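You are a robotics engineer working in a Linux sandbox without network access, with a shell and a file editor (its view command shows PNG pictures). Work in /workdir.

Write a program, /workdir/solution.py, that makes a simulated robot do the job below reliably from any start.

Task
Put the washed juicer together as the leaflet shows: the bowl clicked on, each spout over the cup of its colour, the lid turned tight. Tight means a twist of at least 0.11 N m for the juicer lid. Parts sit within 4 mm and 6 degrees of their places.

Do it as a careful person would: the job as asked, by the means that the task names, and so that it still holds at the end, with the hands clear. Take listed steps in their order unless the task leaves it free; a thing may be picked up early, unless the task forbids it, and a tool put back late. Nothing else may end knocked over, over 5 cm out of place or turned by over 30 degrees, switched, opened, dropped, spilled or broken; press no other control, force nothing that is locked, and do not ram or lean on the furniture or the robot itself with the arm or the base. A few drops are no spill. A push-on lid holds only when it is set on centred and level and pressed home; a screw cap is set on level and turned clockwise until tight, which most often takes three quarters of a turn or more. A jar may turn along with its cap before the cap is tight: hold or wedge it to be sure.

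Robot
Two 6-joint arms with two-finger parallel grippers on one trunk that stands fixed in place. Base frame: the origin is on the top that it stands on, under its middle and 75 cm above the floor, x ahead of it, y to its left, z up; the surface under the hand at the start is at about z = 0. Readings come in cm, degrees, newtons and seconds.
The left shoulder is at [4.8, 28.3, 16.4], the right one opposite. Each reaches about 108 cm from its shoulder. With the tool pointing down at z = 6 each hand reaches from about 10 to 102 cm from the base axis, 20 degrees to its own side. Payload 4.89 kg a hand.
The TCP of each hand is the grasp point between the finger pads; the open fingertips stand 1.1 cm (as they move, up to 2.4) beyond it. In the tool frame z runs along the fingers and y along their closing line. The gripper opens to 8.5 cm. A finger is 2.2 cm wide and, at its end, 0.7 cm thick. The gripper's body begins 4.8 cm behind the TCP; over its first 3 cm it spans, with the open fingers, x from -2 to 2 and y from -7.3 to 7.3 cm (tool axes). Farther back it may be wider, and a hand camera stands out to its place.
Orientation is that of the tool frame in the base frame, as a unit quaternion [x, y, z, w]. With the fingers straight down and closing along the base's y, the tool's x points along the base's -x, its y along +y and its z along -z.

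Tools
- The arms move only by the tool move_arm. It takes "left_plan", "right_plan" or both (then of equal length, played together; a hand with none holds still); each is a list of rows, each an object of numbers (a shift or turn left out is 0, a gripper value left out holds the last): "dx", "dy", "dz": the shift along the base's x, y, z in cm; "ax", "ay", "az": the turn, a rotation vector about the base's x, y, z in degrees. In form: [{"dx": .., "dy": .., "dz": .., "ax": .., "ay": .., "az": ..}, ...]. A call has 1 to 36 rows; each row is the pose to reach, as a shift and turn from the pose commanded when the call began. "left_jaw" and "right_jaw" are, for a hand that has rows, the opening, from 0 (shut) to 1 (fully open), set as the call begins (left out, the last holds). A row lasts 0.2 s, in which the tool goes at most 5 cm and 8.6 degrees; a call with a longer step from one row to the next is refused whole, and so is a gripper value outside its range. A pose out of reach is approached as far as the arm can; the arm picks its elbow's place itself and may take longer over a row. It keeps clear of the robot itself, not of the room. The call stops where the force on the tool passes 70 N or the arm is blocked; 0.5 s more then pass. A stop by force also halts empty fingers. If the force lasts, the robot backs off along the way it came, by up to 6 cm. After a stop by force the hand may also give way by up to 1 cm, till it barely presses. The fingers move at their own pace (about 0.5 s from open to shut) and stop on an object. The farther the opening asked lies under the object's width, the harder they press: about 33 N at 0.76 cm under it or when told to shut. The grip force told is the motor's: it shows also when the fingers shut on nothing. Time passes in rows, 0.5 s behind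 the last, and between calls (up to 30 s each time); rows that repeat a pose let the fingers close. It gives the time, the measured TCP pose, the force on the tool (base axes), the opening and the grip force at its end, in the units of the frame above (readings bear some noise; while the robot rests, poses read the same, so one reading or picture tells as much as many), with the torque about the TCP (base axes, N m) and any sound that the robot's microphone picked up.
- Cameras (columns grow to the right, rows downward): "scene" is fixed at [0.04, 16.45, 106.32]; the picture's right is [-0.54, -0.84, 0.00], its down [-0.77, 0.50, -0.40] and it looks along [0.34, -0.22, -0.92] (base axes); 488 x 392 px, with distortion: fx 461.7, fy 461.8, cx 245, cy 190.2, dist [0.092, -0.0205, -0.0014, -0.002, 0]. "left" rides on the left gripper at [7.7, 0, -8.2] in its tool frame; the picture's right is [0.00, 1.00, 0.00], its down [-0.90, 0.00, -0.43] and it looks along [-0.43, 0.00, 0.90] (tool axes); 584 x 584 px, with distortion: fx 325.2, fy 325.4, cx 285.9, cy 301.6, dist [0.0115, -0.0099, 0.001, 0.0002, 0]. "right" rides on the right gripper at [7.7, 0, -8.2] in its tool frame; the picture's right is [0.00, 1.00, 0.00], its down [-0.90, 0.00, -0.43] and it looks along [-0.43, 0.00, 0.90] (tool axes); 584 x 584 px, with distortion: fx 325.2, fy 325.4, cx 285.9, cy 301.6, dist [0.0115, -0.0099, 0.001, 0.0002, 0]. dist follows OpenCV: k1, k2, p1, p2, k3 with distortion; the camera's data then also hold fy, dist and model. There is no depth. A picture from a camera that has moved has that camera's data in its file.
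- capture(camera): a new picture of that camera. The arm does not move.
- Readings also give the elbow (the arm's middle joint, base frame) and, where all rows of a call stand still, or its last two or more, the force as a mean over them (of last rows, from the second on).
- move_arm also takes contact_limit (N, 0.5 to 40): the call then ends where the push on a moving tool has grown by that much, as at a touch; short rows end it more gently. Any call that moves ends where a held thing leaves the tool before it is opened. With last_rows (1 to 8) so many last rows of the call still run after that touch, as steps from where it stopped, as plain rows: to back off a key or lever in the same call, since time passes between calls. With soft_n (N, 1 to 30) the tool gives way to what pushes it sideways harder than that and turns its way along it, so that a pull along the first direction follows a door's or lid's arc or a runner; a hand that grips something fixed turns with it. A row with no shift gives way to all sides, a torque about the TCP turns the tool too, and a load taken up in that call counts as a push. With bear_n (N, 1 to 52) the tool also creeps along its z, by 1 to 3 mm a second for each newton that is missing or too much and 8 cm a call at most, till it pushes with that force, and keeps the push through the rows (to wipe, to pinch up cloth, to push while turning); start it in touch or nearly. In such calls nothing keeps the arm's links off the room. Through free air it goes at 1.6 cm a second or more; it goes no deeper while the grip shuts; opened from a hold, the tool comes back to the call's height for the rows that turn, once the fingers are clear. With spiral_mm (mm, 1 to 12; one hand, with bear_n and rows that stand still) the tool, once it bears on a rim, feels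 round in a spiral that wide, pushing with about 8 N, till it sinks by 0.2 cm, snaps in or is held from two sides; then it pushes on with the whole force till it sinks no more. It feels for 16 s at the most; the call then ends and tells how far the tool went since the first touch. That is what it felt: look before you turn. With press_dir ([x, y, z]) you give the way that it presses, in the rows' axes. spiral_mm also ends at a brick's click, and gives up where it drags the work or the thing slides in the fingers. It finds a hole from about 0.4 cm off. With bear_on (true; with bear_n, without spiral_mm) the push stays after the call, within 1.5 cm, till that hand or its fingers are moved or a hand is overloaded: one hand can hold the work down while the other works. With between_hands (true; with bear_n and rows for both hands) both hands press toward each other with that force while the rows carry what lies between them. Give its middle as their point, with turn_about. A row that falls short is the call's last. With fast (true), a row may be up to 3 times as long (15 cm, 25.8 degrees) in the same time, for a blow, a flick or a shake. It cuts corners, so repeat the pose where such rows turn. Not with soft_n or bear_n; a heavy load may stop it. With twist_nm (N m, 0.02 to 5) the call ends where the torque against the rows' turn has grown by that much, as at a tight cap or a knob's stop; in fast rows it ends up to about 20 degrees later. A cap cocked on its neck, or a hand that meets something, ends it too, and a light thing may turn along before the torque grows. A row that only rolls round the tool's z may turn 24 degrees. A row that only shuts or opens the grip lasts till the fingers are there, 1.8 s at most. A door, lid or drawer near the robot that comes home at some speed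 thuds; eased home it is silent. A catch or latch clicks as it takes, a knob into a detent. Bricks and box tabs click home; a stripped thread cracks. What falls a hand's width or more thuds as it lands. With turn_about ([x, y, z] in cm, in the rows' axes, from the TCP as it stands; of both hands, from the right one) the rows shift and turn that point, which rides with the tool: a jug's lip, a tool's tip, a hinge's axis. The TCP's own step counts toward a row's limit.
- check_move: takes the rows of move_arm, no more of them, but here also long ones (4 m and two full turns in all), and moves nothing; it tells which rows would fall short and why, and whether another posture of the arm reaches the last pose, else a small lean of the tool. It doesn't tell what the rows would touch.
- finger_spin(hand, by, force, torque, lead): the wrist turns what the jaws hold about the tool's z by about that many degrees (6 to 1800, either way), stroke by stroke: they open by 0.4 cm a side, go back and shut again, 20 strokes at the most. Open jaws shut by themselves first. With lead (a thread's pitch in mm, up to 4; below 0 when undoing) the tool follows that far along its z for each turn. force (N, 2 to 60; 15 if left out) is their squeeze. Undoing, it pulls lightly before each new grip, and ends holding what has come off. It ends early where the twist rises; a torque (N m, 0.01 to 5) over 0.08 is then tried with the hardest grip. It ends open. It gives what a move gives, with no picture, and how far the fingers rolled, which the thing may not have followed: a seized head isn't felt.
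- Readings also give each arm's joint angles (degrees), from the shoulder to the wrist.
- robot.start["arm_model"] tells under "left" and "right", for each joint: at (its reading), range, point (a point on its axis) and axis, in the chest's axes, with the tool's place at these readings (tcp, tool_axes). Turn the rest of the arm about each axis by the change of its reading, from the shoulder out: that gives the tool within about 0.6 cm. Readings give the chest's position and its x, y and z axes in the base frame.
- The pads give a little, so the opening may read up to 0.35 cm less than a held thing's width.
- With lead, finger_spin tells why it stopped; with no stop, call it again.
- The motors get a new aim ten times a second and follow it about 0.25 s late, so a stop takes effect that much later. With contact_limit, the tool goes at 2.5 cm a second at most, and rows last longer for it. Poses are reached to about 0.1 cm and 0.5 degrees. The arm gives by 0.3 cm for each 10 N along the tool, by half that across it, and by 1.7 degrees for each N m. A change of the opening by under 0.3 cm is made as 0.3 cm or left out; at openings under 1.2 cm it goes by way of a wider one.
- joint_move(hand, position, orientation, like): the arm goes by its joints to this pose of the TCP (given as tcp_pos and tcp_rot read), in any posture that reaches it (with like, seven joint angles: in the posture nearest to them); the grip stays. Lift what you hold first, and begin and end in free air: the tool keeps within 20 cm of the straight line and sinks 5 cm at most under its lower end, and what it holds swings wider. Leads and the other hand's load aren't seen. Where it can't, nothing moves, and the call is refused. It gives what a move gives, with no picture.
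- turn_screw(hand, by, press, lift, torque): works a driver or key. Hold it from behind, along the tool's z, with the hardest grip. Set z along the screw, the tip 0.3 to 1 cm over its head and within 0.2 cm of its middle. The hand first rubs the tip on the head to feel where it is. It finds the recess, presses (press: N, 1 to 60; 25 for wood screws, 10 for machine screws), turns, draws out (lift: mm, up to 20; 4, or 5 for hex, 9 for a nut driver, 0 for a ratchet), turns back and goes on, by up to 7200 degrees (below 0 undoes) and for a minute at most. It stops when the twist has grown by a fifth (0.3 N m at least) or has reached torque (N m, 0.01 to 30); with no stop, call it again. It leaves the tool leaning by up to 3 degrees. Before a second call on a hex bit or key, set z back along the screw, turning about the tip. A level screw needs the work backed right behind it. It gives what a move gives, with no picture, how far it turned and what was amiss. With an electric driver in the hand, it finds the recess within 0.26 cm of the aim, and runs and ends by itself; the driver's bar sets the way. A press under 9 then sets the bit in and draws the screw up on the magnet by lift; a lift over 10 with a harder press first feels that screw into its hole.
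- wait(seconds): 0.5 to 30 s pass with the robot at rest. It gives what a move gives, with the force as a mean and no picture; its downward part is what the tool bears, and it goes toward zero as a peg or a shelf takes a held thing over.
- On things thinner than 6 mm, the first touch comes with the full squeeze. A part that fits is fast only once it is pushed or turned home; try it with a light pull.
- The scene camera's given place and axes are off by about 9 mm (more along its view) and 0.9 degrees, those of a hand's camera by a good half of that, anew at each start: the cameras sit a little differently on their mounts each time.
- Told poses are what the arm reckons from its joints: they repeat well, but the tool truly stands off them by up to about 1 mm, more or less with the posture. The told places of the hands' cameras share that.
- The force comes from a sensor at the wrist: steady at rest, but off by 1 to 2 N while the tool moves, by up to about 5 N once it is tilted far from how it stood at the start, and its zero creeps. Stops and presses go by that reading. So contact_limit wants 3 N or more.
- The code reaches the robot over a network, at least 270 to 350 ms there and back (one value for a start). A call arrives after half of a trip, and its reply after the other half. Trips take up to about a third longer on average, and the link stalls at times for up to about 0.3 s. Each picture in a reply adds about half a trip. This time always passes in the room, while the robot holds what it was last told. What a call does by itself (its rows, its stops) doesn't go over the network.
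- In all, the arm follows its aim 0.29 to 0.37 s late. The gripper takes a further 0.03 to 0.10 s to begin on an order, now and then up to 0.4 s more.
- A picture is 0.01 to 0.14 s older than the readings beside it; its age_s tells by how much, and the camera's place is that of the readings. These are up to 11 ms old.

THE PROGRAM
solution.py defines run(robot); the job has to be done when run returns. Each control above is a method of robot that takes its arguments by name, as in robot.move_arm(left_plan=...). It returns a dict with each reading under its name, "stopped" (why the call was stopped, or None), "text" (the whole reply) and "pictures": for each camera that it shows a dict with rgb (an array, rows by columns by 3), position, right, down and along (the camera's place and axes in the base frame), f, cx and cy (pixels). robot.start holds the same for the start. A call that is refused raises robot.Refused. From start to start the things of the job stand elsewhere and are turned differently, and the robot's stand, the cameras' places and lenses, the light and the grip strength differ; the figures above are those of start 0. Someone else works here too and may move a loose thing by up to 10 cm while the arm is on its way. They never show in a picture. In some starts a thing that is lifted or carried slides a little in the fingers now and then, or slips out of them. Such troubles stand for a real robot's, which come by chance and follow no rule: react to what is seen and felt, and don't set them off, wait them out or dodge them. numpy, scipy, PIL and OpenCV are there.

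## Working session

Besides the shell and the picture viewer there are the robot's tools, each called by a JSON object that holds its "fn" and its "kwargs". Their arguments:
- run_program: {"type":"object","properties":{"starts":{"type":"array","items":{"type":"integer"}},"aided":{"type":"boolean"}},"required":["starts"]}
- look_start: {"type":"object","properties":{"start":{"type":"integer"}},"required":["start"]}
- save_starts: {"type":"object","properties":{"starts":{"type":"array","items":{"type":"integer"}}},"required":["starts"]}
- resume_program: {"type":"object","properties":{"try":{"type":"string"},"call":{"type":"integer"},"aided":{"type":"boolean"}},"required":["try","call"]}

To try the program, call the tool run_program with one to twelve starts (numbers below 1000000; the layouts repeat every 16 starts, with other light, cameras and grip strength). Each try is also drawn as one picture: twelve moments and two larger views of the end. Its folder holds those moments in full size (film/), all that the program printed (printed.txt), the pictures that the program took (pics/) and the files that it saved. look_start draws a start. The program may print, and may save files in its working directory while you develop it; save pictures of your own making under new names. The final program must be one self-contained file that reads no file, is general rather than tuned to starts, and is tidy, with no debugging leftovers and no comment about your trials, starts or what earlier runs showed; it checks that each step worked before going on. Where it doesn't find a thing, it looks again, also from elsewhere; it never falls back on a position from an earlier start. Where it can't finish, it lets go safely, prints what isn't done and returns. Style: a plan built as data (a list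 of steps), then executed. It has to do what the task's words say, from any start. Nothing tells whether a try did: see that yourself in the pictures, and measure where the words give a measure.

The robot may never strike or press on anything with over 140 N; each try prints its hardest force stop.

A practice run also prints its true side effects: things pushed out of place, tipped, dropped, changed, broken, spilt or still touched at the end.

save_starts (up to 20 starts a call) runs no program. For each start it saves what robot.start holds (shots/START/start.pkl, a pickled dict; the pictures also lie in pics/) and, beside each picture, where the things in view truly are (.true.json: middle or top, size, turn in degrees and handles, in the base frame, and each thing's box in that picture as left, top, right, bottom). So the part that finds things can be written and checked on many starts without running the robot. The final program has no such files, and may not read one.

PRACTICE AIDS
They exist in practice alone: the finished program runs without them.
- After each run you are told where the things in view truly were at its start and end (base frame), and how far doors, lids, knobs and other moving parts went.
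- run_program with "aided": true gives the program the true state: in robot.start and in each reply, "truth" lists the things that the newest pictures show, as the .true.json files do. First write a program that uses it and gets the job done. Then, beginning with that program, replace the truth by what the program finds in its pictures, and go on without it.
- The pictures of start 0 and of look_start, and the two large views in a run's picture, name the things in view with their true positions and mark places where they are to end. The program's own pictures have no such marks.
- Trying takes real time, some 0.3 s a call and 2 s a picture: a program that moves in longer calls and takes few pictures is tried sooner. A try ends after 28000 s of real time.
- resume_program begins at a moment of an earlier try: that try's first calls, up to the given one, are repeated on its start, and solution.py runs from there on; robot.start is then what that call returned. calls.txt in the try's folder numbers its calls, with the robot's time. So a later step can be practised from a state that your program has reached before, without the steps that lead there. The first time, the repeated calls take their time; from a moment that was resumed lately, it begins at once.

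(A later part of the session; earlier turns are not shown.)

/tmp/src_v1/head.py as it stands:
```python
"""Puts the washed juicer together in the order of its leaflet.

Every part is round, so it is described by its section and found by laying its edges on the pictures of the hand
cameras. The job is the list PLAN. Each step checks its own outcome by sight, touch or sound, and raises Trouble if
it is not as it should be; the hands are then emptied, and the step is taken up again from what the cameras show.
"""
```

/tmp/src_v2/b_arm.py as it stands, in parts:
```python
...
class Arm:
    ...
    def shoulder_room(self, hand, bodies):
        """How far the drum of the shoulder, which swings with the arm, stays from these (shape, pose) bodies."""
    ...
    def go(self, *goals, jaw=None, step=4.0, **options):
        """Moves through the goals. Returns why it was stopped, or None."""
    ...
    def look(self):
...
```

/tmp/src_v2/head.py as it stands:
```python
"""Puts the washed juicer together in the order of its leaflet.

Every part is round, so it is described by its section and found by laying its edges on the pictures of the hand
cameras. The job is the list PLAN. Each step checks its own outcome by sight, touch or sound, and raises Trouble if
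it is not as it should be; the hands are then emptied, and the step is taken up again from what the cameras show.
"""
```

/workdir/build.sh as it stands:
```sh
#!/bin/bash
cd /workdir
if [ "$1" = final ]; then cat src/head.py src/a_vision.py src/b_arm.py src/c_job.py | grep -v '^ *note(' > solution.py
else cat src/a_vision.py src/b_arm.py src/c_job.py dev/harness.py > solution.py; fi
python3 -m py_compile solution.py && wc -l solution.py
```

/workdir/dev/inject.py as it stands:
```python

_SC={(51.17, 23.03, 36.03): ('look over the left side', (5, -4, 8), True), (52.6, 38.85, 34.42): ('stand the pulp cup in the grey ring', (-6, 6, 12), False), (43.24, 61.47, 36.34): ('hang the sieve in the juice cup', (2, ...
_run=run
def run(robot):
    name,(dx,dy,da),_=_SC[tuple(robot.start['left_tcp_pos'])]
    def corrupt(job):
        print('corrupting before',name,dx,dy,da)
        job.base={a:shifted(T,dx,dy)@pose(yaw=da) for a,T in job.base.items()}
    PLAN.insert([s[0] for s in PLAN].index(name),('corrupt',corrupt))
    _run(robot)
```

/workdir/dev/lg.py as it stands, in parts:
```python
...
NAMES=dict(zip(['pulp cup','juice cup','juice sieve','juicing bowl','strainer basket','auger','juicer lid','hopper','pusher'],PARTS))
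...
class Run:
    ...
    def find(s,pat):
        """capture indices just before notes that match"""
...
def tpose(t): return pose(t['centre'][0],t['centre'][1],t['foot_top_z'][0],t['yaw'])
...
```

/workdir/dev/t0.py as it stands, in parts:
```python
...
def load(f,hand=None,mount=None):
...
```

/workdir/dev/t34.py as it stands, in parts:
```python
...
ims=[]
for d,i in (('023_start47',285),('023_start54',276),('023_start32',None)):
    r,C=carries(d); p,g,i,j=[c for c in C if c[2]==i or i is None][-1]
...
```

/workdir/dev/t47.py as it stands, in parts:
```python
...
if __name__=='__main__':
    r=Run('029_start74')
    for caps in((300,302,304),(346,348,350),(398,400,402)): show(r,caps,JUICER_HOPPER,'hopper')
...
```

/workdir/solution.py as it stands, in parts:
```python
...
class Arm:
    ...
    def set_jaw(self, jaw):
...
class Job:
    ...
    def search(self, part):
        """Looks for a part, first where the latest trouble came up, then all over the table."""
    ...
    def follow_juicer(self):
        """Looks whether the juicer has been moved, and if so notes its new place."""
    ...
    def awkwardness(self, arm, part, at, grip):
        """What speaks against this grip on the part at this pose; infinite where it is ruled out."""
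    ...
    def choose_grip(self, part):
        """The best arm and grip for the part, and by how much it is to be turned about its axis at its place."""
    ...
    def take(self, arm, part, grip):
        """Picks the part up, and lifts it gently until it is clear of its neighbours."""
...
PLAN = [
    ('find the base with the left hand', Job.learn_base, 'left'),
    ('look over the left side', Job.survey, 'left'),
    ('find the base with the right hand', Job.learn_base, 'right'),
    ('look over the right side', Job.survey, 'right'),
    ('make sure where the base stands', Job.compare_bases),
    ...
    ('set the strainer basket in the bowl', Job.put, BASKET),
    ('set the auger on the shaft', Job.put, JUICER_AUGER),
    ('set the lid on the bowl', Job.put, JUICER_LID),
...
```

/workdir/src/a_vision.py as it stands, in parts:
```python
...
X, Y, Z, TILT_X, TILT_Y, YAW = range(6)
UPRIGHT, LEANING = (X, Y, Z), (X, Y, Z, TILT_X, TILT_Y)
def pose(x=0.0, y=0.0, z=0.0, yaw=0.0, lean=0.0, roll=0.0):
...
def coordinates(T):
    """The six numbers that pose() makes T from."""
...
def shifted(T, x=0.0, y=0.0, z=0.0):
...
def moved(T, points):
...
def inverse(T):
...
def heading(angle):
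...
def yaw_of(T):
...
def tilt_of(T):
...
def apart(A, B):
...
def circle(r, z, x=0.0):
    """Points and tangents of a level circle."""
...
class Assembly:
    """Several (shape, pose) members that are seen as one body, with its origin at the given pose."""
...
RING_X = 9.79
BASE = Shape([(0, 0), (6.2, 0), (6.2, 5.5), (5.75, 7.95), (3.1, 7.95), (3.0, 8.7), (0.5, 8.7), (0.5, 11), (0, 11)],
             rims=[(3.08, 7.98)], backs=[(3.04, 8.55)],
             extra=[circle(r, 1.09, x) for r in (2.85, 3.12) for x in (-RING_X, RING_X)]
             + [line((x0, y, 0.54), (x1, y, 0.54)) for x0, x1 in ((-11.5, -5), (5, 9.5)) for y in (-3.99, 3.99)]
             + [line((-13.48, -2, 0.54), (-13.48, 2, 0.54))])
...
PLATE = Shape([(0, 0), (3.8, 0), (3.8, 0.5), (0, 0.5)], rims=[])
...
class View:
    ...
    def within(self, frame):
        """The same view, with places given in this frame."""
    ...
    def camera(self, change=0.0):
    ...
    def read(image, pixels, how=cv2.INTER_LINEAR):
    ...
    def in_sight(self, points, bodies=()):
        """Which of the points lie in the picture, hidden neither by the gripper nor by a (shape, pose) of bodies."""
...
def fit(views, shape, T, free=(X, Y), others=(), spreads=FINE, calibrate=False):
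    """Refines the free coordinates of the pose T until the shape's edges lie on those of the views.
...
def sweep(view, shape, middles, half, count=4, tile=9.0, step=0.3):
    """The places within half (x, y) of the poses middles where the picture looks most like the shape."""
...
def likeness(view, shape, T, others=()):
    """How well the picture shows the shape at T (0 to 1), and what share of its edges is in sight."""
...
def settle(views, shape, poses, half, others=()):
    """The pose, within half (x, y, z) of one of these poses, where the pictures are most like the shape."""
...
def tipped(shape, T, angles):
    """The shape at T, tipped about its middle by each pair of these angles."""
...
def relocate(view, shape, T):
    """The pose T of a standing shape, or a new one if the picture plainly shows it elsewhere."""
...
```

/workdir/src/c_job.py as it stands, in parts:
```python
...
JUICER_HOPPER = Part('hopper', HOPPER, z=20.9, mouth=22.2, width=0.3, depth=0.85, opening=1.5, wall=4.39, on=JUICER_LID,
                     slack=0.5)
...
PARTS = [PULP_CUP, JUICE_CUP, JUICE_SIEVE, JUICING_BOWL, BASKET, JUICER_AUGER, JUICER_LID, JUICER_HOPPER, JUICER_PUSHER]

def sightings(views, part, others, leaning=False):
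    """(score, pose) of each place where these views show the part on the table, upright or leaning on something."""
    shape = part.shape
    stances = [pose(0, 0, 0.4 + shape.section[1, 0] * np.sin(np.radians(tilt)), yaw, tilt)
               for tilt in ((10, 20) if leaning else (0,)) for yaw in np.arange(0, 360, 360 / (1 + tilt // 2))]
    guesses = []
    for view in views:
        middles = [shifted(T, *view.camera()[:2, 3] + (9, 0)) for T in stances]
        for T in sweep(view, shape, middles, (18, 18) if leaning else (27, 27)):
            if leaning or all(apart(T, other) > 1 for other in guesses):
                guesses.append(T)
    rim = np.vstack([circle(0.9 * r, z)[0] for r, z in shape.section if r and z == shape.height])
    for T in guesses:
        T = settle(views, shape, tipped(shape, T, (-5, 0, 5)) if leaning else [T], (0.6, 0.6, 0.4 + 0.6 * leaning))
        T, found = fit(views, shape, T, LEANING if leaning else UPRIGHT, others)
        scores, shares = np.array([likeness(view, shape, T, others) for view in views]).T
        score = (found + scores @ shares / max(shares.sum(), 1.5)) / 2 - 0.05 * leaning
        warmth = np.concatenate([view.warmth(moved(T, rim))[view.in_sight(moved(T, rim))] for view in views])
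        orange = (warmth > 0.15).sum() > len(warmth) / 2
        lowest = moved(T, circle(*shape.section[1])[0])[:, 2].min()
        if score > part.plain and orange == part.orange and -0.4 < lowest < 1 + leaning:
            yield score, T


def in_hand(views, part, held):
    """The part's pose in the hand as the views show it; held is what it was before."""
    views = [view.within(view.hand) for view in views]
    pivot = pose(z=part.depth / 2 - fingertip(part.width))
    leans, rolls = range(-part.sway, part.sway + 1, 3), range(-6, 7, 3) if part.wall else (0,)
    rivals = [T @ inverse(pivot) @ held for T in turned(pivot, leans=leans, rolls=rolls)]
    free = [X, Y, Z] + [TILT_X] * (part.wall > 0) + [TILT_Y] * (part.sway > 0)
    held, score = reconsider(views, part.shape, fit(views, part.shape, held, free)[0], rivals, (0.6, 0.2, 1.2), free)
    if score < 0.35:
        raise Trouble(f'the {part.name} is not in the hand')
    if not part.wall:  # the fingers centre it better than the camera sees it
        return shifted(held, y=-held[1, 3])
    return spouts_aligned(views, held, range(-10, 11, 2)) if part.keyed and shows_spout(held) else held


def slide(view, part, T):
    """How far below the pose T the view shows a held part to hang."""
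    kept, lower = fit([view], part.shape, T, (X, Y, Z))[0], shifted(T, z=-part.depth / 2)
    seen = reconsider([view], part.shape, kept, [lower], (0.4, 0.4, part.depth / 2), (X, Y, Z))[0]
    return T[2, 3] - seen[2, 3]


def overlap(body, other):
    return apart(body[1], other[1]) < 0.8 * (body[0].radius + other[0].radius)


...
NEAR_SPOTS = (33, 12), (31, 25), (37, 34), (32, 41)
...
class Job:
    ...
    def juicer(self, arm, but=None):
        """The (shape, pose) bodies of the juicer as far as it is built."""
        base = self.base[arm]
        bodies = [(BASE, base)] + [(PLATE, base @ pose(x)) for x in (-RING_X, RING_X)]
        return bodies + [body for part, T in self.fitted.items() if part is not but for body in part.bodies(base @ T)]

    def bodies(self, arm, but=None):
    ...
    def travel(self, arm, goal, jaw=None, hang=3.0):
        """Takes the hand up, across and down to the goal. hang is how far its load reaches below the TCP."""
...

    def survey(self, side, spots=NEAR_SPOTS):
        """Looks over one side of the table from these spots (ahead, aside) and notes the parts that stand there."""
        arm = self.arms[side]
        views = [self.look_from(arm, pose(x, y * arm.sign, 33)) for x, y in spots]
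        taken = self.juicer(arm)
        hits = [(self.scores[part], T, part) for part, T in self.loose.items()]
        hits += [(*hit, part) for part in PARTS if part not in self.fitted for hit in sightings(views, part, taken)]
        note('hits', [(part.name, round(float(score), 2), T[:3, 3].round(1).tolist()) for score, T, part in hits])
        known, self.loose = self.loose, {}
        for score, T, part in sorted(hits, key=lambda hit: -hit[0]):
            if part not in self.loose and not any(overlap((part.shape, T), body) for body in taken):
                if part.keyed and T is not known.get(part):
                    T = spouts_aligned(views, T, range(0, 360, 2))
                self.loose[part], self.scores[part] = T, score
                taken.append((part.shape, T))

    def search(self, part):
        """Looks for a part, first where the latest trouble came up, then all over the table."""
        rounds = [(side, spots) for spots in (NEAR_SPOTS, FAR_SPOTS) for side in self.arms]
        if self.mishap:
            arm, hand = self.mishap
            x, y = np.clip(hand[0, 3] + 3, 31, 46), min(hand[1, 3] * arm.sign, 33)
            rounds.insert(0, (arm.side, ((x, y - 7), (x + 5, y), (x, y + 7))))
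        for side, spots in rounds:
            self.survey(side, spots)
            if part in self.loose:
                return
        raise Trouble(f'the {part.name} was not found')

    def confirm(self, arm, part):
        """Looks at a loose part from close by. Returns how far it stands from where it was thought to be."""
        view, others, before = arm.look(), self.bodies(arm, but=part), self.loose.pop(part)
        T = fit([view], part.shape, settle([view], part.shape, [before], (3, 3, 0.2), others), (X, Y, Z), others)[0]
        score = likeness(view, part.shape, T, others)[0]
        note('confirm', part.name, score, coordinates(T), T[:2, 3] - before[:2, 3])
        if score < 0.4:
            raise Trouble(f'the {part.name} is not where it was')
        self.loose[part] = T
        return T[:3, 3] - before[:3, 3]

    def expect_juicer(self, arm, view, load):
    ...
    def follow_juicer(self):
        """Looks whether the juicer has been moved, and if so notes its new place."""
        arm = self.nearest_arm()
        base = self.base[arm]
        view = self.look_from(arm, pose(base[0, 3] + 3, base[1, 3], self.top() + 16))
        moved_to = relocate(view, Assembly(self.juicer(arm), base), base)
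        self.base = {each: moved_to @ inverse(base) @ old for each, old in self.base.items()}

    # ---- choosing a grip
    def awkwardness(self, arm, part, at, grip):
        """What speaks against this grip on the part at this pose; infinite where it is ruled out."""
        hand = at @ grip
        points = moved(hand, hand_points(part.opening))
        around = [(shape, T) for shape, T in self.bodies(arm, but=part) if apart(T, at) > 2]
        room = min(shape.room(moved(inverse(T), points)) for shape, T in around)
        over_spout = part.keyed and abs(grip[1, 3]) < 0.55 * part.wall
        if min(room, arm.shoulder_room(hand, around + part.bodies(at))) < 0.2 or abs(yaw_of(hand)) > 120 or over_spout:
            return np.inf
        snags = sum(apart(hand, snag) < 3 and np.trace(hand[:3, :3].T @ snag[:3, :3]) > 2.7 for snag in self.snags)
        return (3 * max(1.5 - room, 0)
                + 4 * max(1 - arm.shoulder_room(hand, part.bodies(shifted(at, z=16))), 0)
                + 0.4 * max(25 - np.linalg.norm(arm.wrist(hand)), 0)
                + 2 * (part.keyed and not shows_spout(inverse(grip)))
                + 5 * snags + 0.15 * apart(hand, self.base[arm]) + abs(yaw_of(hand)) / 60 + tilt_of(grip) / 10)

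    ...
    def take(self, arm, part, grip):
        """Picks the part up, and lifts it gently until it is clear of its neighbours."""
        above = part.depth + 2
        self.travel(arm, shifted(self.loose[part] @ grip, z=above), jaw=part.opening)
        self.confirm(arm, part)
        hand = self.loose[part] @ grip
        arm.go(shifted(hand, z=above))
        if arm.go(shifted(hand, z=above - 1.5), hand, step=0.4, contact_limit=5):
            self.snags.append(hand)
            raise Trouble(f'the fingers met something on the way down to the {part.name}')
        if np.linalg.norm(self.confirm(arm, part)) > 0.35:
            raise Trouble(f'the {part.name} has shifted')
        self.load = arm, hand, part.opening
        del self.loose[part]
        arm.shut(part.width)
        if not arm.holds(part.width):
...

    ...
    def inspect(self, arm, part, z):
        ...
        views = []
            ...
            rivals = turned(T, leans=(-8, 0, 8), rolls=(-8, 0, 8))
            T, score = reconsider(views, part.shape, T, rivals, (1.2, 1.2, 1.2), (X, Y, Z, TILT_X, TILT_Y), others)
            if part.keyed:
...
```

```bash
cd /workdir; python3 - <<'E'
def rep(s,a,b):
    assert s.count(a)==1,(s.count(a),a); return s.replace(a,b)
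p='src/c_job.py'; s=open(p).read()
a=s.index("def sightings("); b=s.index("def in_hand(")
s=s[:a]+'''def sighting(views, part, guess, free, others):
    """How plainly the views show the part on the table at about this pose (0 to 1), and its pose there."""
    shape = part.shape
    T, found = fit(views, shape, guess, free, others)
    scores, shares = np.array([likeness(view, shape, T, others) for view in views]).T
    rim = moved(T, np.vstack([circle(0.9 * r, z)[0] for r, z in shape.section if r and z == shape.height]))
    warmth = np.concatenate([view.warmth(rim)[view.in_sight(rim)] for view in views])
    orange = (warmth > 0.15).sum() > len(warmth) / 2
    lowest = moved(T, circle(*shape.section[1])[0])[:, 2].min()
    if orange != part.orange or not -0.4 < lowest < 1:
        return 0.0, T
    return (found + scores @ shares / max(shares.sum(), 1.5)) / 2, T


def standing(views, part, others):
    """The sightings of the part standing upright."""
    guesses = []
    for view in views:
        for T in sweep(view, part.shape, [pose(*view.camera()[:2, 3] + (9, 0), 0.4)], (27, 27)):
            if all(apart(T, other) > 1 for other in guesses):
                guesses.append(T)
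    return [sighting(views, part, settle(views, part.shape, [T], (0.6, 0.6, 0.4)), UPRIGHT, others) for T in guesses]


def leaning(views, part, others, spot):
    """The sightings of the part leaning on something near this spot (x, y), as it may after a fall."""
    shape = part.shape
    stances = [pose(*spot, 0.4 + shape.section[1, 0] * np.sin(np.radians(tilt)), yaw, tilt)
               for tilt in (10, 20, 30) for yaw in range(0, 360, 600 // tilt)]
    guesses = [settle(views, shape, tipped(shape, T, (-5, 0, 5)), (0.6, 0.6, 1.0))
               for view in views for T in sweep(view, shape, stances, (9, 9), count=2)]
    hits = [sighting(views, part, T, LEANING, others) for T in guesses]
    return [(score, T) for score, T in hits if tilt_of(T) > 4]


'''+s[b:]
s=rep(s,'''    def survey(self, side, spots=NEAR_SPOTS):
        """Looks over one side of the table from these spots (ahead, aside) and notes the parts that stand there."""
''','''    def survey(self, side, spots=NEAR_SPOTS, lost=None):
        """Looks over one side of the table from these spots (ahead, aside) and notes the parts that stand there.

        A part that is lost may also lean near where the latest trouble came up.
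        """
''')
s=rep(s,'''for hit in sightings(views, part, taken)]
''','''for hit in standing(views, part, taken)]
        if lost and self.mishap:
            hits += [(*hit, lost) for hit in leaning(views, lost, taken, self.mishap[1][:2, 3])]
''')
s=rep(s,'''T[:3, 3].round(1).tolist()) for score, T, part in hits])''','''T[:3, 3].round(1).tolist(), round(tilt_of(T))) for score, T, part in hits if score > part.plain])''')
s=rep(s,'''            if part not in self.loose and not any(overlap((part.shape, T), body) for body in taken):
''','''            vacant = not any(overlap((part.shape, T), body) for body in taken)
            if score >= part.plain and part not in self.loose and vacant:
''')
s=rep(s,"            self.survey(side, spots)\n","            self.survey(side, spots, part)\n")
s=rep(s,'''        """Looks at a loose part from close by. Returns how far it stands from where it was thought to be."""
        view, others, before = arm.look(), self.bodies(arm, but=part), self.loose.pop(part)
        T = fit([view], part.shape, settle([view], part.shape, [before], (3, 3, 0.2), others), (X, Y, Z), others)[0]
''','''        """Looks at a loose part from close by. Returns its pose."""
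        view, others, before = arm.look(), self.bodies(arm, but=part), self.loose.pop(part)
        free = LEANING if tilt_of(before) > 3 else UPRIGHT
        T = fit([view], part.shape, settle([view], part.shape, [before], (3, 3, 0.2), others), free, others)[0]
''')
s=rep(s,"        return T[:3, 3] - before[:3, 3]\n","        return T\n")
s=rep(s,'''        above = part.depth + 2
        self.travel(arm, shifted(self.loose[part] @ grip, z=above), jaw=part.opening)
        self.confirm(arm, part)
        hand = self.loose[part] @ grip
        arm.go(shifted(hand, z=above))
        if arm.go(shifted(hand, z=above - 1.5), hand, step=0.4, contact_limit=5):
''','''        above, near = (pose(z=part.depth + gap) @ grip for gap in (2, 0.5))
        self.travel(arm, self.loose[part] @ above, jaw=part.opening)
        T = self.confirm(arm, part)
        hand = T @ grip
        arm.go(T @ above)
        if arm.go(T @ near, hand, step=0.4, contact_limit=5):
''')
s=rep(s,"        if np.linalg.norm(self.confirm(arm, part)) > 0.35:\n","        if np.linalg.norm((self.confirm(arm, part) @ grip - hand)[:3, 3]) > 0.35:\n")
s=rep(s,'''        if min(room, arm.shoulder_room(hand, around + part.bodies(at))) < 0.2 or abs(yaw_of(hand)) > 120 or over_spout:
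''','''        least = min(room, arm.shoulder_room(hand, around + part.bodies(at)), points[:, 2].min() - 0.3)
        if least < 0.2 or abs(yaw_of(hand)) > 120 or over_spout:
''')
s=rep(s,"+ tilt_of(grip) / 10)","+ tilt_of(hand) / 10)")
s=rep(s,"(1.2, 1.2, 1.2), (X, Y, Z, TILT_X, TILT_Y), others)","(1.2, 1.2, 1.2), LEANING, others)")
s=rep(s,'''    kept, lower = fit([view], part.shape, T, (X, Y, Z))[0]''','''    kept, lower = fit([view], part.shape, T, UPRIGHT)[0]''')
s=rep(s,'''(0.4, 0.4, part.depth / 2), (X, Y, Z))[0]''','''(0.4, 0.4, part.depth / 2), UPRIGHT)[0]''')
s=rep(s,'''        base = self.base[arm]
        bodies = [(BASE, base)] + [(PLATE, base @ pose(x)) for x in (-RING_X, RING_X)]
        return bodies + [body for part, T in self.fitted.items() if part is not but for body in part.bodies(base @ T)]
''','''        return juicer_bodies(self.base[arm], {part: T for part, T in self.fitted.items() if part is not but})
''')
s=rep(s,'''def overlap(body, other):''','''def juicer_bodies(base, fitted):
    """The (shape, pose) bodies of a base at this pose and of the parts fitted to it."""
    bodies = [(BASE, base)] + [(PLATE, base @ pose(x)) for x in (-RING_X, RING_X)]
    return bodies + [body for part, T in fitted.items() for body in part.bodies(base @ T)]


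def overlap(body, other):''')
s=rep(s,'''        moved_to = relocate(view, Assembly(self.juicer(arm), base), base)
        self.base = {each: moved_to @ inverse(base) @ old for each, old in self.base.items()}
''','''        centred = {part: pose(part.x, 0, T[2, 3]) for part, T in self.fitted.items()}
        moved_to = relocate(view, Assembly(juicer_bodies(base, centred), base), base)
        if moved_to is not base:
            self.base = {each: moved_to @ inverse(base) @ old for each, old in self.base.items()}
            self.fitted = centred
''')
open(p,'w').write(s)
E
cat > dev/t50.py <<'E'
from raw import *
import os
def juicer(r,side,n): return juicer_bodies(r.base[side],{p:pose(p.x,0,p.z) for p in PARTS[:n]})
mid=lambda p,T:moved(T,np.array([0,0,p.shape.height/2])).round(2).tolist()
r=Run('029_start74'); p=JUICER_HOPPER; oth=juicer(r,'left',7)
for caps,spot,conf in(((300,302,304),(23.4,37.7),(334,337)),((346,348,350),(25,41),(360,363,376,379,389,392)),((398,400,402),(25.7,40),(411,414))):
    V=[r.view(c) for c in caps]; t=time.time(); H=sorted(standing(V,p,oth)+leaning(V,p,oth,spot),key=lambda h:-h[0]); s,T=H[0]
    print(caps,'%.1fs %.2f'%(time.time()-t,s),mid(p,T),tilt_of(T),V[1].truth['hopper']['centre'],V[1].truth['hopper']['tilt'])
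    for c in conf:
        v=r.view(c); B=T; T=fit([v],p.shape,settle([v],p.shape,[B],(3,3,.2),oth),LEANING if tilt_of(B)>3 else UPRIGHT,oth)[0]
        print('   ',c,'%.2f'%likeness(v,p.shape,T,oth)[0],mid(p,T),'%.1f'%tilt_of(T),v.truth['hopper']['centre'],v.truth['hopper']['tilt'])
# every part, as if it leant: the cameras are tipped about it instead
rng=np.random.default_rng(1)
for d in('023_start32','024_start57','024_start65','025_start79'):
    r=Run(d); out=[]
    for i in r.find('^hits')[:2]:
        cs=[c for c in r.caps if c<=i][-3:]; T0={}
        for c in cs:
            for t in r.log[c][2]['truth']: T0.setdefault(t['name'],t)
        for n,p in NAMES.items():
            if n in T0 and (T0[n]['centre'][1]>0)==(r.log[i][1]['camera']=='left'):
                T=tpose(T0[n]); tilt=rng.uniform(7,28); yaw=rng.uniform(0,360)
                W=pose(*T[:2,3],.4+p.shape.section[1,0]*np.sin(np.radians(tilt)),yaw,tilt)@pose(yaw=-yaw); F=pose(*T[:3,3])@inverse(W)
                V=[r.view(c).within(F) for c in cs]
                s,S=max(standing(V,p,[])+leaning(V,p,[],T[:2,3]+5*heading(rng.uniform(0,360))),key=lambda h:h[0])
                E=inverse(W)@S; out.append('%s %.0f: %.2f e%.1f/%.0f'%(p.name[:6],tilt,s,np.linalg.norm(E[:3,3]),tilt_of(E)))
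    print(d,' | '.join(out),flush=True)
E
cd dev; OMP_NUM_THREADS=1 timeout 570 python3 t50.py
```

```text
(300, 302, 304) 3.5s 0.77 [21.41, 38.8, 2.49] 8.683051869552475 [21.6, 39.0, 2.5] 9
    334 0.87 [21.43, 38.91, 2.49] 9.0 [21.6, 39.0, 2.5] 9
    337 0.85 [21.41, 38.92, 2.48] 8.9 [21.6, 39.0, 2.5] 9
(346, 348, 350) 3.5s 0.78 [21.81, 37.58, 2.48] 7.813105592933401 [22.0, 37.8, 2.4] 8
    360 0.87 [21.79, 37.68, 2.49] 8.0 [22.0, 37.8, 2.4] 8
    363 0.80 [21.91, 37.56, 2.61] 11.1 [22.1, 37.6, 2.6] 11
    376 0.85 [21.86, 37.5, 2.47] 7.9 [22.0, 37.6, 2.4] 8
    379 0.84 [21.85, 37.52, 2.46] 7.8 [22.0, 37.6, 2.4] 8
    389 0.88 [21.89, 37.53, 2.47] 8.0 [22.0, 37.6, 2.4] 8
    392 0.86 [21.87, 37.54, 2.45] 8.0 [22.0, 37.6, 2.4] 8
(398, 400, 402) 3.2s 0.81 [22.97, 37.78, 2.15] 0.0 [23.1, 38.0, 2.1] 0
    411 0.88 [22.98, 37.92, 2.13] 0.0 [23.1, 38.0, 2.1] 0
    414 0.84 [22.99, 37.92, 2.09] 0.0 [23.1, 38.0, 2.1] 0
023_start32 bowl 18: 0.63 e0.2/0 | auger 27: 0.60 e0.2/1 | hopper 24: 0.79 e0.2/0 | pusher 8: 0.68 e0.1/0 | pulp c 14: 0.51 e1.6/14 | juice  17: 0.85 e0.1/0 | sieve 11: 0.87 e0.2/1 | strain 13: 0.79 e0.1/0 | lid 27: 0.80 e0.1/0
024_start57 bowl 13: 0.62 e0.3/1 | auger 18: 0.59 e0.1/1 | hopper 23: 0.78 e0.2/0 | pusher 8: 0.68 e0.1/0 | pulp c 8: 0.54 e0.6/8 | juice  19: 0.71 e0.0/1 | sieve 18: 0.76 e0.1/5 | strain 10: 0.73 e0.1/0 | lid 24: 0.67 e0.1/0
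024_start65 bowl 11: 0.57 e0.1/0 | auger 25: 0.57 e0.2/2 | hopper 13: 0.80 e0.1/0 | pusher 22: 0.65 e0.1/0 | pulp c 12: 0.63 e0.3/2 | juice  27: 0.81 e0.1/0 | sieve 26: 0.82 e0.1/3 | strain 8: 0.75 e0.1/0 | lid 24: 0.68 e0.1/0
025_start79 bowl 12: 0.68 e0.1/0 | auger 24: 0.60 e0.1/1 | hopper 10: 0.86 e0.0/0 | pusher 22: 0.62 e0.1/0 | pulp c 7: 0.75 e0.1/0 | juice  9: 0.82 e0.2/0 | sieve 22: 0.87 e0.1/0 | strain 25: 0.78 e0.0/0 | lid 14: 0.74 e0.1/0
```

```bash
cd /workdir; python3 - <<'E'
import pickle,sys
L=pickle.load(open('runs/025_start79/log.pkl','rb'))
print({t['name']:t for n,k,r in L for t in r.get('truth') or [] if 'tray' in t['name']})
sc={77:[('set the bowl on the base, each spout over its cup',(0.5,-0.4,0))],83:[('stand the juice cup in the orange ring',(0.3,0.3,2))],
72:[('set the hopper on the lid',None),('set the lid on the bowl',None),('hang the sieve in the juice cup',None)],
79:[('set the bowl on the base, each spout over its cup',None),('set the strainer basket in the bowl',None),('stand the juice cup in the orange ring',None)],
84:[('set the auger on the shaft',None),('stand the pulp cup in the grey ring',None),('set the hopper on the lid',None)]}
T={tuple(pickle.load(open(f'runs/025_start{k}/log.pkl','rb'))[0][2]['left_tcp_pos']):v for k,v in sc.items()}
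open('dev/inject.py','w').write(f'_SC={T!r}\n'+'''
_run=run
def run(robot):
    def corrupt(job,dx,dy,da):
        print('corrupting',dx,dy,da)
        job.base={a:shifted(T,dx,dy)@pose(yaw=da) for a,T in job.base.items()}
    def misplace(job,part):
        if part not in job.loose: job.search(part)
        T=job.loose[part]; arm,grip,turn=job.choose_grip(part)
        trays=[t for n,k,r in arm.robot.log for t in r.get('truth') or [] if 'tray' in t['name']]
        t=min(trays,key=lambda t:np.hypot(*(T[:2,3]-t['centre'][:2]))); F=pose(*t['centre'][:2],0,t['yaw']); a,b=np.array(t['size'][:2])/2
        r=part.shape.section[1,0]; i=r*.62+.3
        C=[(x,s*(b-i)) for x in np.arange(-a+r+1,a-r-1) for s in(-1,1)]+[(s*(a-i),y) for y in np.arange(-b+r+1,b-r-1) for s in(-1,1)]
        C=[pose(*(F@pose(*c))[:2,3],1.35,yaw_of(T)) for c in C]
        oth=job.bodies(arm,but=part)
        C=[c for c in C if c[0,3]<46 and c[0,3]>22 and min(apart(U,W)-s.radius-q.radius for s,W in oth for q,U in part.bodies(c))>1.5 and job.awkwardness(arm,part,c,grip)<np.inf]
        if not C: print('no room to misplace',part.name); return
        c=min(C,key=lambda c:apart(c,T))
        job.take(arm,part,grip); job.travel(arm,shifted(c@grip,z=2),hang=10); arm.go(c@grip,step=.4,contact_limit=4); arm.set_jaw(part.opening+.8)
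        job.load=None; job.mishap=arm,arm.pose; arm.go(shifted(arm.pose,z=8),step=1); job.follow_juicer()
        print('misplaced',part.name,[t['tilt'] for t in arm.robot.log[-1][2]['truth'] if t['name'].endswith(part.name)])
    for name,arg in _SC.get(tuple(robot.start['left_tcp_pos']),[]):
        k=[s[0] for s in PLAN].index(name)
        PLAN.insert(k,('corrupt',corrupt,*arg) if arg else ('misplace',misplace,PLAN[k][2]))
    _run(robot)
''')
E
./build.sh && (cd dev; timeout 500 python3 mock.py 5 | head -3); cat dev/inject.py >> solution.py; python3 -m py_compile solution.py
```

```text
{'teal tray': {'name': 'teal tray', 'centre': [29.7, 32.9, 0.6], 'size': [26.0, 31.0, 1.1], 'yaw': -90.0, 'tilt': 0, 'foot_top_z': [0.0, 1.1]}, 'blue tray': {'name': 'blue tray', 'centre': [29.8, -25.6, 0.6], 'size': [26.0, 31.0, 1.1], 'yaw': -90.0, 'tilt': 0, 'foot_top_z': [0.0, 1.1]}}
1220 solution.py
The juicer is put together.
robot s 464 cpu 26
   pulp cup [-9.800e+00 -5.000e-02  7.000e-01  6.401e+01  0.000e+00  0.000e+00]
```

{"fn": "run_program", "kwargs": {"starts": [72,77,79,83,84,119], "aided": true}}

```text
start 72: the program ran to its end; ended at 701 s after 353 calls; force stops 0; side effects: none; picture: runs/030_start72/film.png
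truly, at the start (base frame, cm): juicer base middle [39.5, -6.2, 5.5], turned -93.0 degrees; juice cup middle [28.5, -30.3, 3.4], turned 126.0 degrees; pulp cup middle [45.8, -44.1, 3.4], turned -90.0 degrees; juice sieve middle [36.6, -42.6, 1.4], turned -90.0 degrees; hopper middle [30.0, 32.1, 2.1], turned -67.0 degrees; strainer basket middle [25.4, -42.4, 4.1], turned -90.0 degrees; auger middle [32.3, 14.9, 4.1], turned -90.0 degrees; pusher middle [23.3, 16.4, 4.4], turned -90.0 degrees; juicing bowl middle [45.4, 22.3, 4.2], turned 101.0 degrees; juicer lid middle [43.1, -29.8, 4.2], turned -90.0 degrees; square bowl middle [53.6, 47.2, 17.1], turned -75.0 degrees; juicer leaflet middle [61.8, -36.6, 13.3], turned -90.0 degrees; square bowl middle [62.7, 28.2, 2.2], turned -129.0 degrees; teal tray middle [34.8, 22.4, 0.6], turned -90.0 degrees; wire rack middle [58.3, 54.7, 8.6], turned -87.0 degrees; square bowl middle [62.0, 60.3, 17.1], turned -78.0 degrees
truly, at the end (base frame, cm): juicer base middle [39.5, -6.2, 5.5], turned -93.0 degrees; juice cup middle [38.9, -16.0, 3.7], turned -162.0 degrees; pulp cup middle [39.9, 3.5, 3.7], turned -12.0 degrees; juice sieve middle [39.0, -16.0, 6.8], turned -48.0 degrees; hopper middle [39.5, -6.1, 22.5], turned -77.0 degrees; pusher middle [39.5, -6.2, 21.4], turned -93.0 degrees; juicing bowl middle [39.4, -6.2, 11.8], turned -93.0 degrees; juicer lid middle [39.5, -6.2, 18.5], turned 87.0 degrees; square bowl middle [53.6, 47.2, 17.1], turned -75.0 degrees; blue tray middle [34.8, -35.6, 0.6], turned -90.0 degrees; wire rack middle [58.3, 54.7, 8.6], turned -87.0 degrees; square bowl middle [62.0, 60.3, 17.1], turned -78.0 degrees; juicer leaflet middle [61.8, -36.6, 13.3], turned -90.0 degrees; teal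 tray middle [34.8, 22.4, 0.6], turned -90.0 degrees
misplaced sieve [12]
misplaced lid [4]
misplaced hopper [9]
The juicer is put together.

start 77: the program ran to its end; ended at 625 s after 331 calls; force stops 0; side effects: none; picture: runs/030_start77/film.png
truly, at the start (base frame, cm): juicer base middle [33.9, -2.2, 5.5], turned -33.0 degrees; juice cup middle [22.3, -21.1, 3.4], turned 116.0 degrees; pulp cup middle [44.0, -40.2, 3.4], turned 97.0 degrees; juice sieve middle [36.6, -37.6, 1.4], turned -90.0 degrees; hopper middle [28.0, 33.8, 2.1], turned -137.0 degrees; strainer basket middle [23.6, -38.1, 4.1], turned -94.0 degrees; auger middle [32.3, 19.9, 4.1], turned -90.0 degrees; pusher middle [23.3, 21.4, 4.4], turned -90.0 degrees; juicing bowl middle [43.3, 27.4, 4.2], turned -90.0 degrees; juicer lid middle [43.1, -24.8, 4.2], turned -90.0 degrees; square bowl middle [52.9, 51.4, 17.1], turned -77.0 degrees; square bowl middle [62.7, 32.5, 2.2], turned -84.0 degrees; teal tray middle [34.8, 27.4, 0.6], turned -90.0 degrees; juicer leaflet middle [61.8, -31.6, 13.3], turned -90.0 degrees; wire rack middle [57.9, 58.7, 8.6], turned -89.0 degrees; blue tray middle [34.8, -30.6, 0.6], turned -90.0 degrees
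truly, at the end (base frame, cm): juicer base middle [33.9, -2.2, 5.5], turned -33.0 degrees; juice cup middle [42.2, -7.7, 3.7], turned 97.0 degrees; pulp cup middle [25.7, 3.1, 3.7], turned 79.0 degrees; juice sieve middle [42.2, -7.7, 6.8], turned -86.0 degrees; hopper middle [33.9, -2.2, 22.5], turned -138.0 degrees; pusher middle [34.0, -2.2, 21.4], turned -93.0 degrees; juicing bowl middle [34.0, -2.3, 11.8], turned -33.0 degrees; juicer lid middle [33.9, -2.2, 18.5], turned 87.0 degrees; square bowl middle [52.9, 51.4, 17.1], turned -77.0 degrees; blue tray middle [34.8, -30.6, 0.6], turned -90.0 degrees; teal tray middle [34.8, 27.4, 0.6], turned -90.0 degrees; wire rack middle [57.9, 58.7, 8.6], turned -89.0 degrees; juicer leaflet middle [61.8, -31.6, 13.3], turned -90.0 degrees
corrupting 0.5 -0.4 0
Trouble: the bowl does not go onto its place.
The juicer is put together.

start 79: the program ran to its end; ended at 690 s after 385 calls; force stops 0; side effects: none; picture: runs/030_start79/film.png
truly, at the start (base frame, cm): juicer base middle [25.7, 0.8, 5.5], turned 179.0 degrees; juice cup middle [25.8, -16.4, 3.4], turned 40.0 degrees; pulp cup middle [40.8, -34.1, 3.4], turned -90.0 degrees; juice sieve middle [31.6, -32.6, 1.4], turned -90.0 degrees; hopper middle [23.6, 37.9, 2.1], turned -89.0 degrees; strainer basket middle [19.8, -34.2, 4.1], turned 13.0 degrees; auger middle [27.1, 25.4, 4.1], turned -90.0 degrees; pusher middle [18.1, 27.0, 4.4], turned -90.0 degrees; juicing bowl middle [39.5, 38.2, 4.2], turned 15.0 degrees; juicer lid middle [38.1, -19.8, 4.2], turned -90.0 degrees; square bowl middle [47.7, 58.0, 17.1], turned -75.0 degrees; wire rack middle [52.5, 65.4, 8.6], turned -88.0 degrees; square bowl middle [46.6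, 71.0, 17.2], turned -93.0 degrees; square bowl middle [56.1, 71.1, 17.1], turned -79.0 degrees; juicer leaflet middle [56.8, -26.2, 13.3], turned -91.0 degrees; square bowl middle [60.3, 39.0, 2.2], turned -86.0 degrees
truly, at the end (base frame, cm): juicer base middle [25.7, 0.8, 5.5], turned 179.0 degrees; pulp cup middle [35.5, 0.6, 3.7], turned -91.0 degrees; juice sieve middle [15.9, 1.1, 6.8], turned -91.0 degrees; hopper middle [25.7, 0.8, 22.5], turned -62.0 degrees; pusher middle [25.8, 0.8, 21.4], turned -46.0 degrees; juicing bowl middle [25.7, 0.8, 11.8], turned 179.0 degrees; juicer lid middle [25.7, 0.8, 18.5], turned 88.0 degrees; square bowl middle [47.7, 58.0, 17.1], turned -75.0 degrees; teal tray middle [29.7, 32.9, 0.6], turned -90.0 degrees; square bowl middle [46.6, 71.0, 17.2], turned -93.0 degrees; juicer leaflet middle [56.8, -26.2, 13.3], turned -91.0 degrees; blue tray middle [29.8, -25.6, 0.6], turned -90.0 degrees; wire rack middle [52.5, 65.4, 8.6], turned -88.0 degrees; square bowl middle [56.1, 71.1, 17.1], turned -79.0 degrees; square bowl middle [60.3, 39.0, 2.2], turned -86.0 degrees
misplaced juice cup [10]
misplaced bowl [6]
misplaced strainer basket [6]
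Trouble: the strainer basket is not where it was.
The juicer is put together.

start 83: the program ran to its end; ended at 923 s after 430 calls; force stops 0; side effects: none; picture: runs/030_start83/film.png
truly, at the start (base frame, cm): juicer base middle [39.5, -0.6, 5.5], turned -180.0 degrees; juice cup middle [29.6, -22.3, 3.4], turned 51.0 degrees; pulp cup middle [45.4, -39.4, 3.4], turned -92.0 degrees; juice sieve middle [36.3, -37.7, 1.4], turned -92.0 degrees; hopper middle [22.2, 35.2, 2.1], turned -82.0 degrees; strainer basket middle [25.4, -35.8, 4.1], turned 84.0 degrees; auger middle [31.7, 20.3, 4.1], turned -91.0 degrees; pusher middle [22.8, 22.0, 4.4], turned -91.0 degrees; juicing bowl middle [42.8, 27.6, 4.2], turned -91.0 degrees; juicer lid middle [43.2, -25.1, 4.2], turned -92.0 degrees; square bowl middle [52.8, 53.1, 17.1], turned -81.0 degrees; wire rack middle [58.3, 60.0, 8.6], turned -93.0 degrees; square bowl middle [62.5, 65.3, 17.1], turned -85.0 degrees; square bowl middle [53.1, 66.2, 17.2], turned -99.0 degrees; square bowl middle [61.2, 31.5, 2.2], turned -100.0 degrees; juicer leaflet middle [61.8, -31.6, 13.3], turned -90.0 degrees
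truly, at the end (base frame, cm): juicer base middle [39.5, -0.6, 5.5], turned -180.0 degrees; juice cup middle [29.8, -0.8, 3.7], turned 53.0 degrees; pulp cup middle [49.3, -0.7, 3.7], turned -92.0 degrees; juice sieve middle [29.8, -0.7, 6.8], turned -90.0 degrees; hopper middle [22.2, 35.2, 2.1], turned -82.0 degrees; strainer basket middle [25.4, -35.8, 4.1], turned 84.0 degrees; auger middle [31.7, 20.3, 4.1], turned -91.0 degrees; pusher middle [22.8, 22.0, 4.4], turned -91.0 degrees; juicing bowl middle [39.4, -0.6, 11.9], turned -168.0 degrees; juicer lid middle [43.2, -25.1, 4.2], turned -92.0 degrees; square bowl middle [52.8, 53.1, 17.1], turned -81.0 degrees; square bowl middle [53.1, 66.2, 17.2], turned -99.0 degrees; blue tray middle [34.7, -30.6, 0.6], turned -92.0 degrees; teal tray middle [34.3, 27.8, 0.6], turned -91.0 degrees; wire rack middle [58.3, 60.0, 8.6], turned -93.0 degrees; juicer leaflet middle [61.8, -31.6, 13.3], turned -90.0 degrees
corrupting 0.3 0.3 2
Trouble: the bowl is not home.
Trouble: the bowl is not home.
Trouble: the bowl is not home.
Trouble: the bowl does not go onto its place.
Trouble: the bowl was not found.
Trouble: the bowl was not found.
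Trouble: the bowl was not found.
Trouble: the bowl was not found.
Not done: set the bowl on the base, each spout over its cup; click the bowl on; set the strainer basket in the bowl; set the auger on the shaft; set the lid on the bowl; turn the lid tight; set the hopper on the lid; set the pusher in the chute.

start 84: the program ran to its end; ended at 660 s after 353 calls; force stops 0; side effects: none; picture: runs/030_start84/film.png
truly, at the start (base frame, cm): juicer base middle [42.5, -2.9, 5.5], turned -11.0 degrees; juice cup middle [31.6, -25.2, 3.4], turned 79.0 degrees; pulp cup middle [45.1, -44.1, 3.4], turned -92.0 degrees; juice sieve middle [36.4, -41.3, 1.4], turned -26.0 degrees; hopper middle [27.1, 32.0, 2.1], turned -113.0 degrees; strainer basket middle [24.8, -41.8, 4.1], turned -92.0 degrees; auger middle [32.3, 14.9, 4.1], turned -90.0 degrees; pusher middle [23.3, 16.4, 4.4], turned -90.0 degrees; juicing bowl middle [43.3, 22.3, 4.2], turned -90.0 degrees; juicer lid middle [42.8, -29.7, 4.2], turned -92.0 degrees; square bowl middle [53.3, 46.7, 17.1], turned -79.0 degrees; wire rack middle [58.6, 53.8, 8.6], turned -91.0 degrees; square bowl middle [62.7, 59.2, 17.1], turned -83.0 degrees; square bowl middle [53.2, 59.7, 17.2], turned -97.0 degrees; square bowl middle [62.1, 26.3, 2.2], turned -108.0 degrees; teal tray middle [34.8, 22.4, 0.6], turned -90.0 degrees
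truly, at the end (base frame, cm): juicer base middle [42.5, -2.9, 5.5], turned -11.0 degrees; juice cup middle [52.2, -4.7, 3.7], turned 84.0 degrees; pulp cup middle [33.0, -1.1, 3.7], turned -87.0 degrees; juice sieve middle [52.1, -4.7, 6.8], turned -22.0 degrees; hopper middle [42.5, -2.9, 22.5], turned -113.0 degrees; pusher middle [42.6, -2.9, 21.4], turned -85.0 degrees; juicing bowl middle [42.6, -2.9, 11.8], turned -10.0 degrees; juicer lid middle [42.5, -2.9, 18.5], turned 93.0 degrees; square bowl middle [53.3, 46.7, 17.1], turned -79.0 degrees; square bowl middle [53.2, 59.7, 17.2], turned -97.0 degrees; blue tray middle [34.4, -35.3, 0.6], turned -92.0 degrees; wire rack middle [58.6, 53.8, 8.6], turned -91.0 degrees; square bowl middle [62.7, 59.2, 17.1], turned -83.0 degrees; juicer leaflet middle [61.8, -36.6, 13.3], turned -90.0 degrees; teal tray middle [34.8, 22.4, 0.6], turned -90.0 degrees
misplaced pulp cup [10]
misplaced auger [8]
misplaced hopper [9]
The juicer is put together.

start 119: the program ran to its end; ended at 526 s after 280 calls; force stops 0; side effects: none; picture: runs/030_start119/film.png
truly, at the start (base frame, cm): juicer base middle [33.7, 3.5, 5.5], turned -159.0 degrees; juice cup middle [29.9, -18.6, 3.4], turned -53.0 degrees; pulp cup middle [45.8, -34.1, 3.4], turned -90.0 degrees; juice sieve middle [36.6, -32.6, 1.4], turned -90.0 degrees; hopper middle [25.8, 39.2, 2.1], turned -90.0 degrees; strainer basket middle [25.4, -32.4, 4.1], turned -90.0 degrees; auger middle [32.3, 24.9, 4.1], turned -90.0 degrees; pusher middle [23.3, 26.4, 4.4], turned -90.0 degrees; juicing bowl middle [43.3, 32.3, 4.2], turned -90.0 degrees; juicer lid middle [43.1, -19.8, 4.2], turned -90.0 degrees; square bowl middle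 [52.8, 58.4, 17.1], turned -79.0 degrees; wire rack middle [58.0, 65.5, 8.6], turned -91.0 degrees; square bowl middle [63.9, 40.2, 2.2], turned -109.0 degrees; square bowl middle [62.0, 70.9, 17.1], turned -82.0 degrees; square bowl middle [52.5, 71.4, 17.2], turned -97.0 degrees; teal tray middle [34.8, 32.4, 0.6], turned -90.0 degrees
truly, at the end (base frame, cm): juicer base middle [33.7, 3.5, 5.5], turned -159.0 degrees; juice cup middle [24.5, -0.1, 3.7], turned -47.0 degrees; pulp cup middle [42.8, 6.9, 3.7], turned -84.0 degrees; juice sieve middle [24.6, -0.2, 6.8], turned -84.0 degrees; hopper middle [33.7, 3.5, 22.5], turned -128.0 degrees; pusher middle [33.7, 3.4, 21.4], turned -84.0 degrees; juicing bowl middle [33.7, 3.5, 11.8], turned -159.0 degrees; juicer lid middle [33.7, 3.5, 18.5], turned 96.0 degrees; square bowl middle [52.8, 58.4, 17.1], turned -79.0 degrees; teal tray middle [34.8, 32.4, 0.6], turned -90.0 degrees; blue tray middle [34.8, -25.6, 0.6], turned -90.0 degrees; square bowl middle [52.5, 71.4, 17.2], turned -97.0 degrees; juicer leaflet middle [61.5, -30.0, 13.3], turned -90.0 degrees; wire rack middle [58.0, 65.5, 8.6], turned -91.0 degrees
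The juicer is put together.
```

```bash
cd /workdir/runs; n=$(grep -n "grip bowl" 030_start83/trace.txt | head -1 | cut -d: -f1); sed -n "$n,\$p" 030_start83/trace.txt | grep "#" | grep -v "hits" | cut -c1-130 | grep -v "reconsider\|juicer 0\|shut" | head -60; cd ../dev; python3 - <<'E'
from raw import *
r=Run('030_start83'); last=None
for i in r.caps:
    T={t['name']:t for t in r.log[i][2].get('truth') or []}
    if 'juicing bowl' in T and i>100 and i<260:
        k=(T['juicing bowl']['centre'],T['juicing bowl']['yaw'],T['juicing bowl']['tilt'])
        if k!=last and k[0][1]<5 and k[0][2]<12.5: print(i,k,T.get('juicer base',{}).get('centre'))
        last=k
print({h:coordinates(B) for h,B in r.base.items()})
E
```

```text
   # grip bowl left 6.01 0 -1 [135, 135] 2
   # confirm bowl 0.82 [ 42.88  27.62   0.41 -91.28   0.     0.  ] [ 0.04 -0.03]
   # confirm bowl 0.7 [ 42.86  27.65   0.45 -91.28   0.     0.  ] [-0.01  0.03]
   # lowered bowl True 1.84 [-0.09 -0.06] 0.53
   # lowered bowl True 2.03 [-0.05  0.02] 0.53
   # lowered bowl True 2.05 [ 0.03 -0.11] 0.53
   # lowered bowl True 0.15 [-0.1  -0.08] 0.53
   # check bowl 0.89 [0.26 0.28 8.1  1.15 0.   0.  ]
   # check bowl 0.88 [0.27 0.28 8.1  0.23 0.   0.  ]
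## Trouble: the bowl is not home.
   # relocate 0.29 0.38 [ 0.09  0.36  0.   -1.76  0.    0.  ]
   # grip bowl left 1.64 0 1 [180, 180] 2
   # confirm bowl 0.8 [  39.48   -0.67    8.17 -177.7     0.      0.  ] [-0.01  0.01]
   # confirm bowl 0.7 [  39.44   -0.64    8.19 -177.7     0.      0.  ] [-0.04  0.02]
   # lowered bowl True 2.03 [ 0.03 -0.  ] 0.53
   # lowered bowl True 0.14 [-0.05 -0.12] 0.53
   # check bowl 0.92 [ 0.28  0.28  8.14 -0.47  0.2   0.07]
   # check bowl 0.89 [ 0.25  0.25  8.1  -0.4   0.    0.  ]
## Trouble: the bowl is not home.
   # relocate 0.29 0.4 [ 0.09  0.34  0.   -1.78  0.    0.  ]
   # grip bowl left 1.64 0 1 [180, 180] 2
   # confirm bowl 0.79 [  39.43   -0.66    8.19 -178.33    0.      0.  ] [-0.07 -0.  ]
   # confirm bowl 0.7 [  39.44   -0.64    8.17 -178.33    0.      0.  ] [0.01 0.01]
   # lowered bowl True 1.72 [-0.06 -0.1 ] 0.53
   # lowered bowl True 0.15 [-0.04 -0.14] 0.53
   # check bowl 0.92 [ 0.27  0.26  8.14 -0.66  0.21  0.04]
   # check bowl 0.89 [ 0.27  0.26  8.15 -0.54  0.16  0.13]
## Trouble: the bowl is not home.
   # relocate 0.3 0.39 [ 0.08  0.37  0.   -1.87  0.    0.  ]
   # grip bowl left 1.66 0 1 [180, 180] 2
   # confirm bowl 0.78 [ 3.9460e+01 -6.6000e-01  8.1600e+00 -1.7847e+02  1.6000e-01  1.3000e-01] [-0.03  0.  ]
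   # confirm bowl 0.7 [ 3.9460e+01 -6.5000e-01  8.1100e+00 -1.7847e+02  1.6000e-01  1.3000e-01] [0.   0.01]
   # lowered bowl True 1.15 [-0.09 -0.12] 0.53
   # lowered bowl True 1.67 [0.03 0.  ] 0.53
   # lowered bowl True 2.02 [ 0.01 -0.05] 0.53
   # lowered bowl True 1.69 [-0.04 -0.  ] 0.53
   # lowered bowl True 2.03 [ 0.02 -0.  ] 0.53
## Trouble: the bowl does not go onto its place.
   # relocate 0.35 0.42 [ 0.1   0.36  0.   -1.98  0.    0.  ]
## Trouble: the bowl was not found.
   # relocate 0.34 0.42 [ 0.09  0.39  0.   -1.95  0.    0.  ]
## Trouble: the bowl was not found.
   # relocate 0.35 0.42 [ 0.1   0.35  0.   -1.94  0.    0.  ]
## Trouble: the bowl was not found.
   # relocate 0.36 0.42 [ 0.09  0.35  0.   -1.92  0.    0.  ]
## Trouble: the bowl was not found.
   # relocate 0.35 0.42 [ 0.1   0.37  0.   -1.95  0.    0.  ]
## Not done: set the bowl on the base, each spout over its cup; click the bowl on; set the strainer basket in the bowl; set the au
146 ([39.4, -0.6, 11.9], -177.0, 0) [39.5, -0.6, 5.5]
176 ([39.4, -0.6, 11.9], -178.0, 0) [39.5, -0.6, 5.5]
206 ([39.4, -0.6, 11.9], -178.0, 0) [39.5, -0.6, 5.5]
254 ([39.4, -0.6, 11.9], -168.0, 0) [39.5, -0.6, 5.5]
{'left': array([  39.45,   -0.69,    0.  , -179.93,    0.  ,    0.  ]), 'right': array([  39.38,   -0.75,    0.  , -179.97,    0.  ,    0.  ])}
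```

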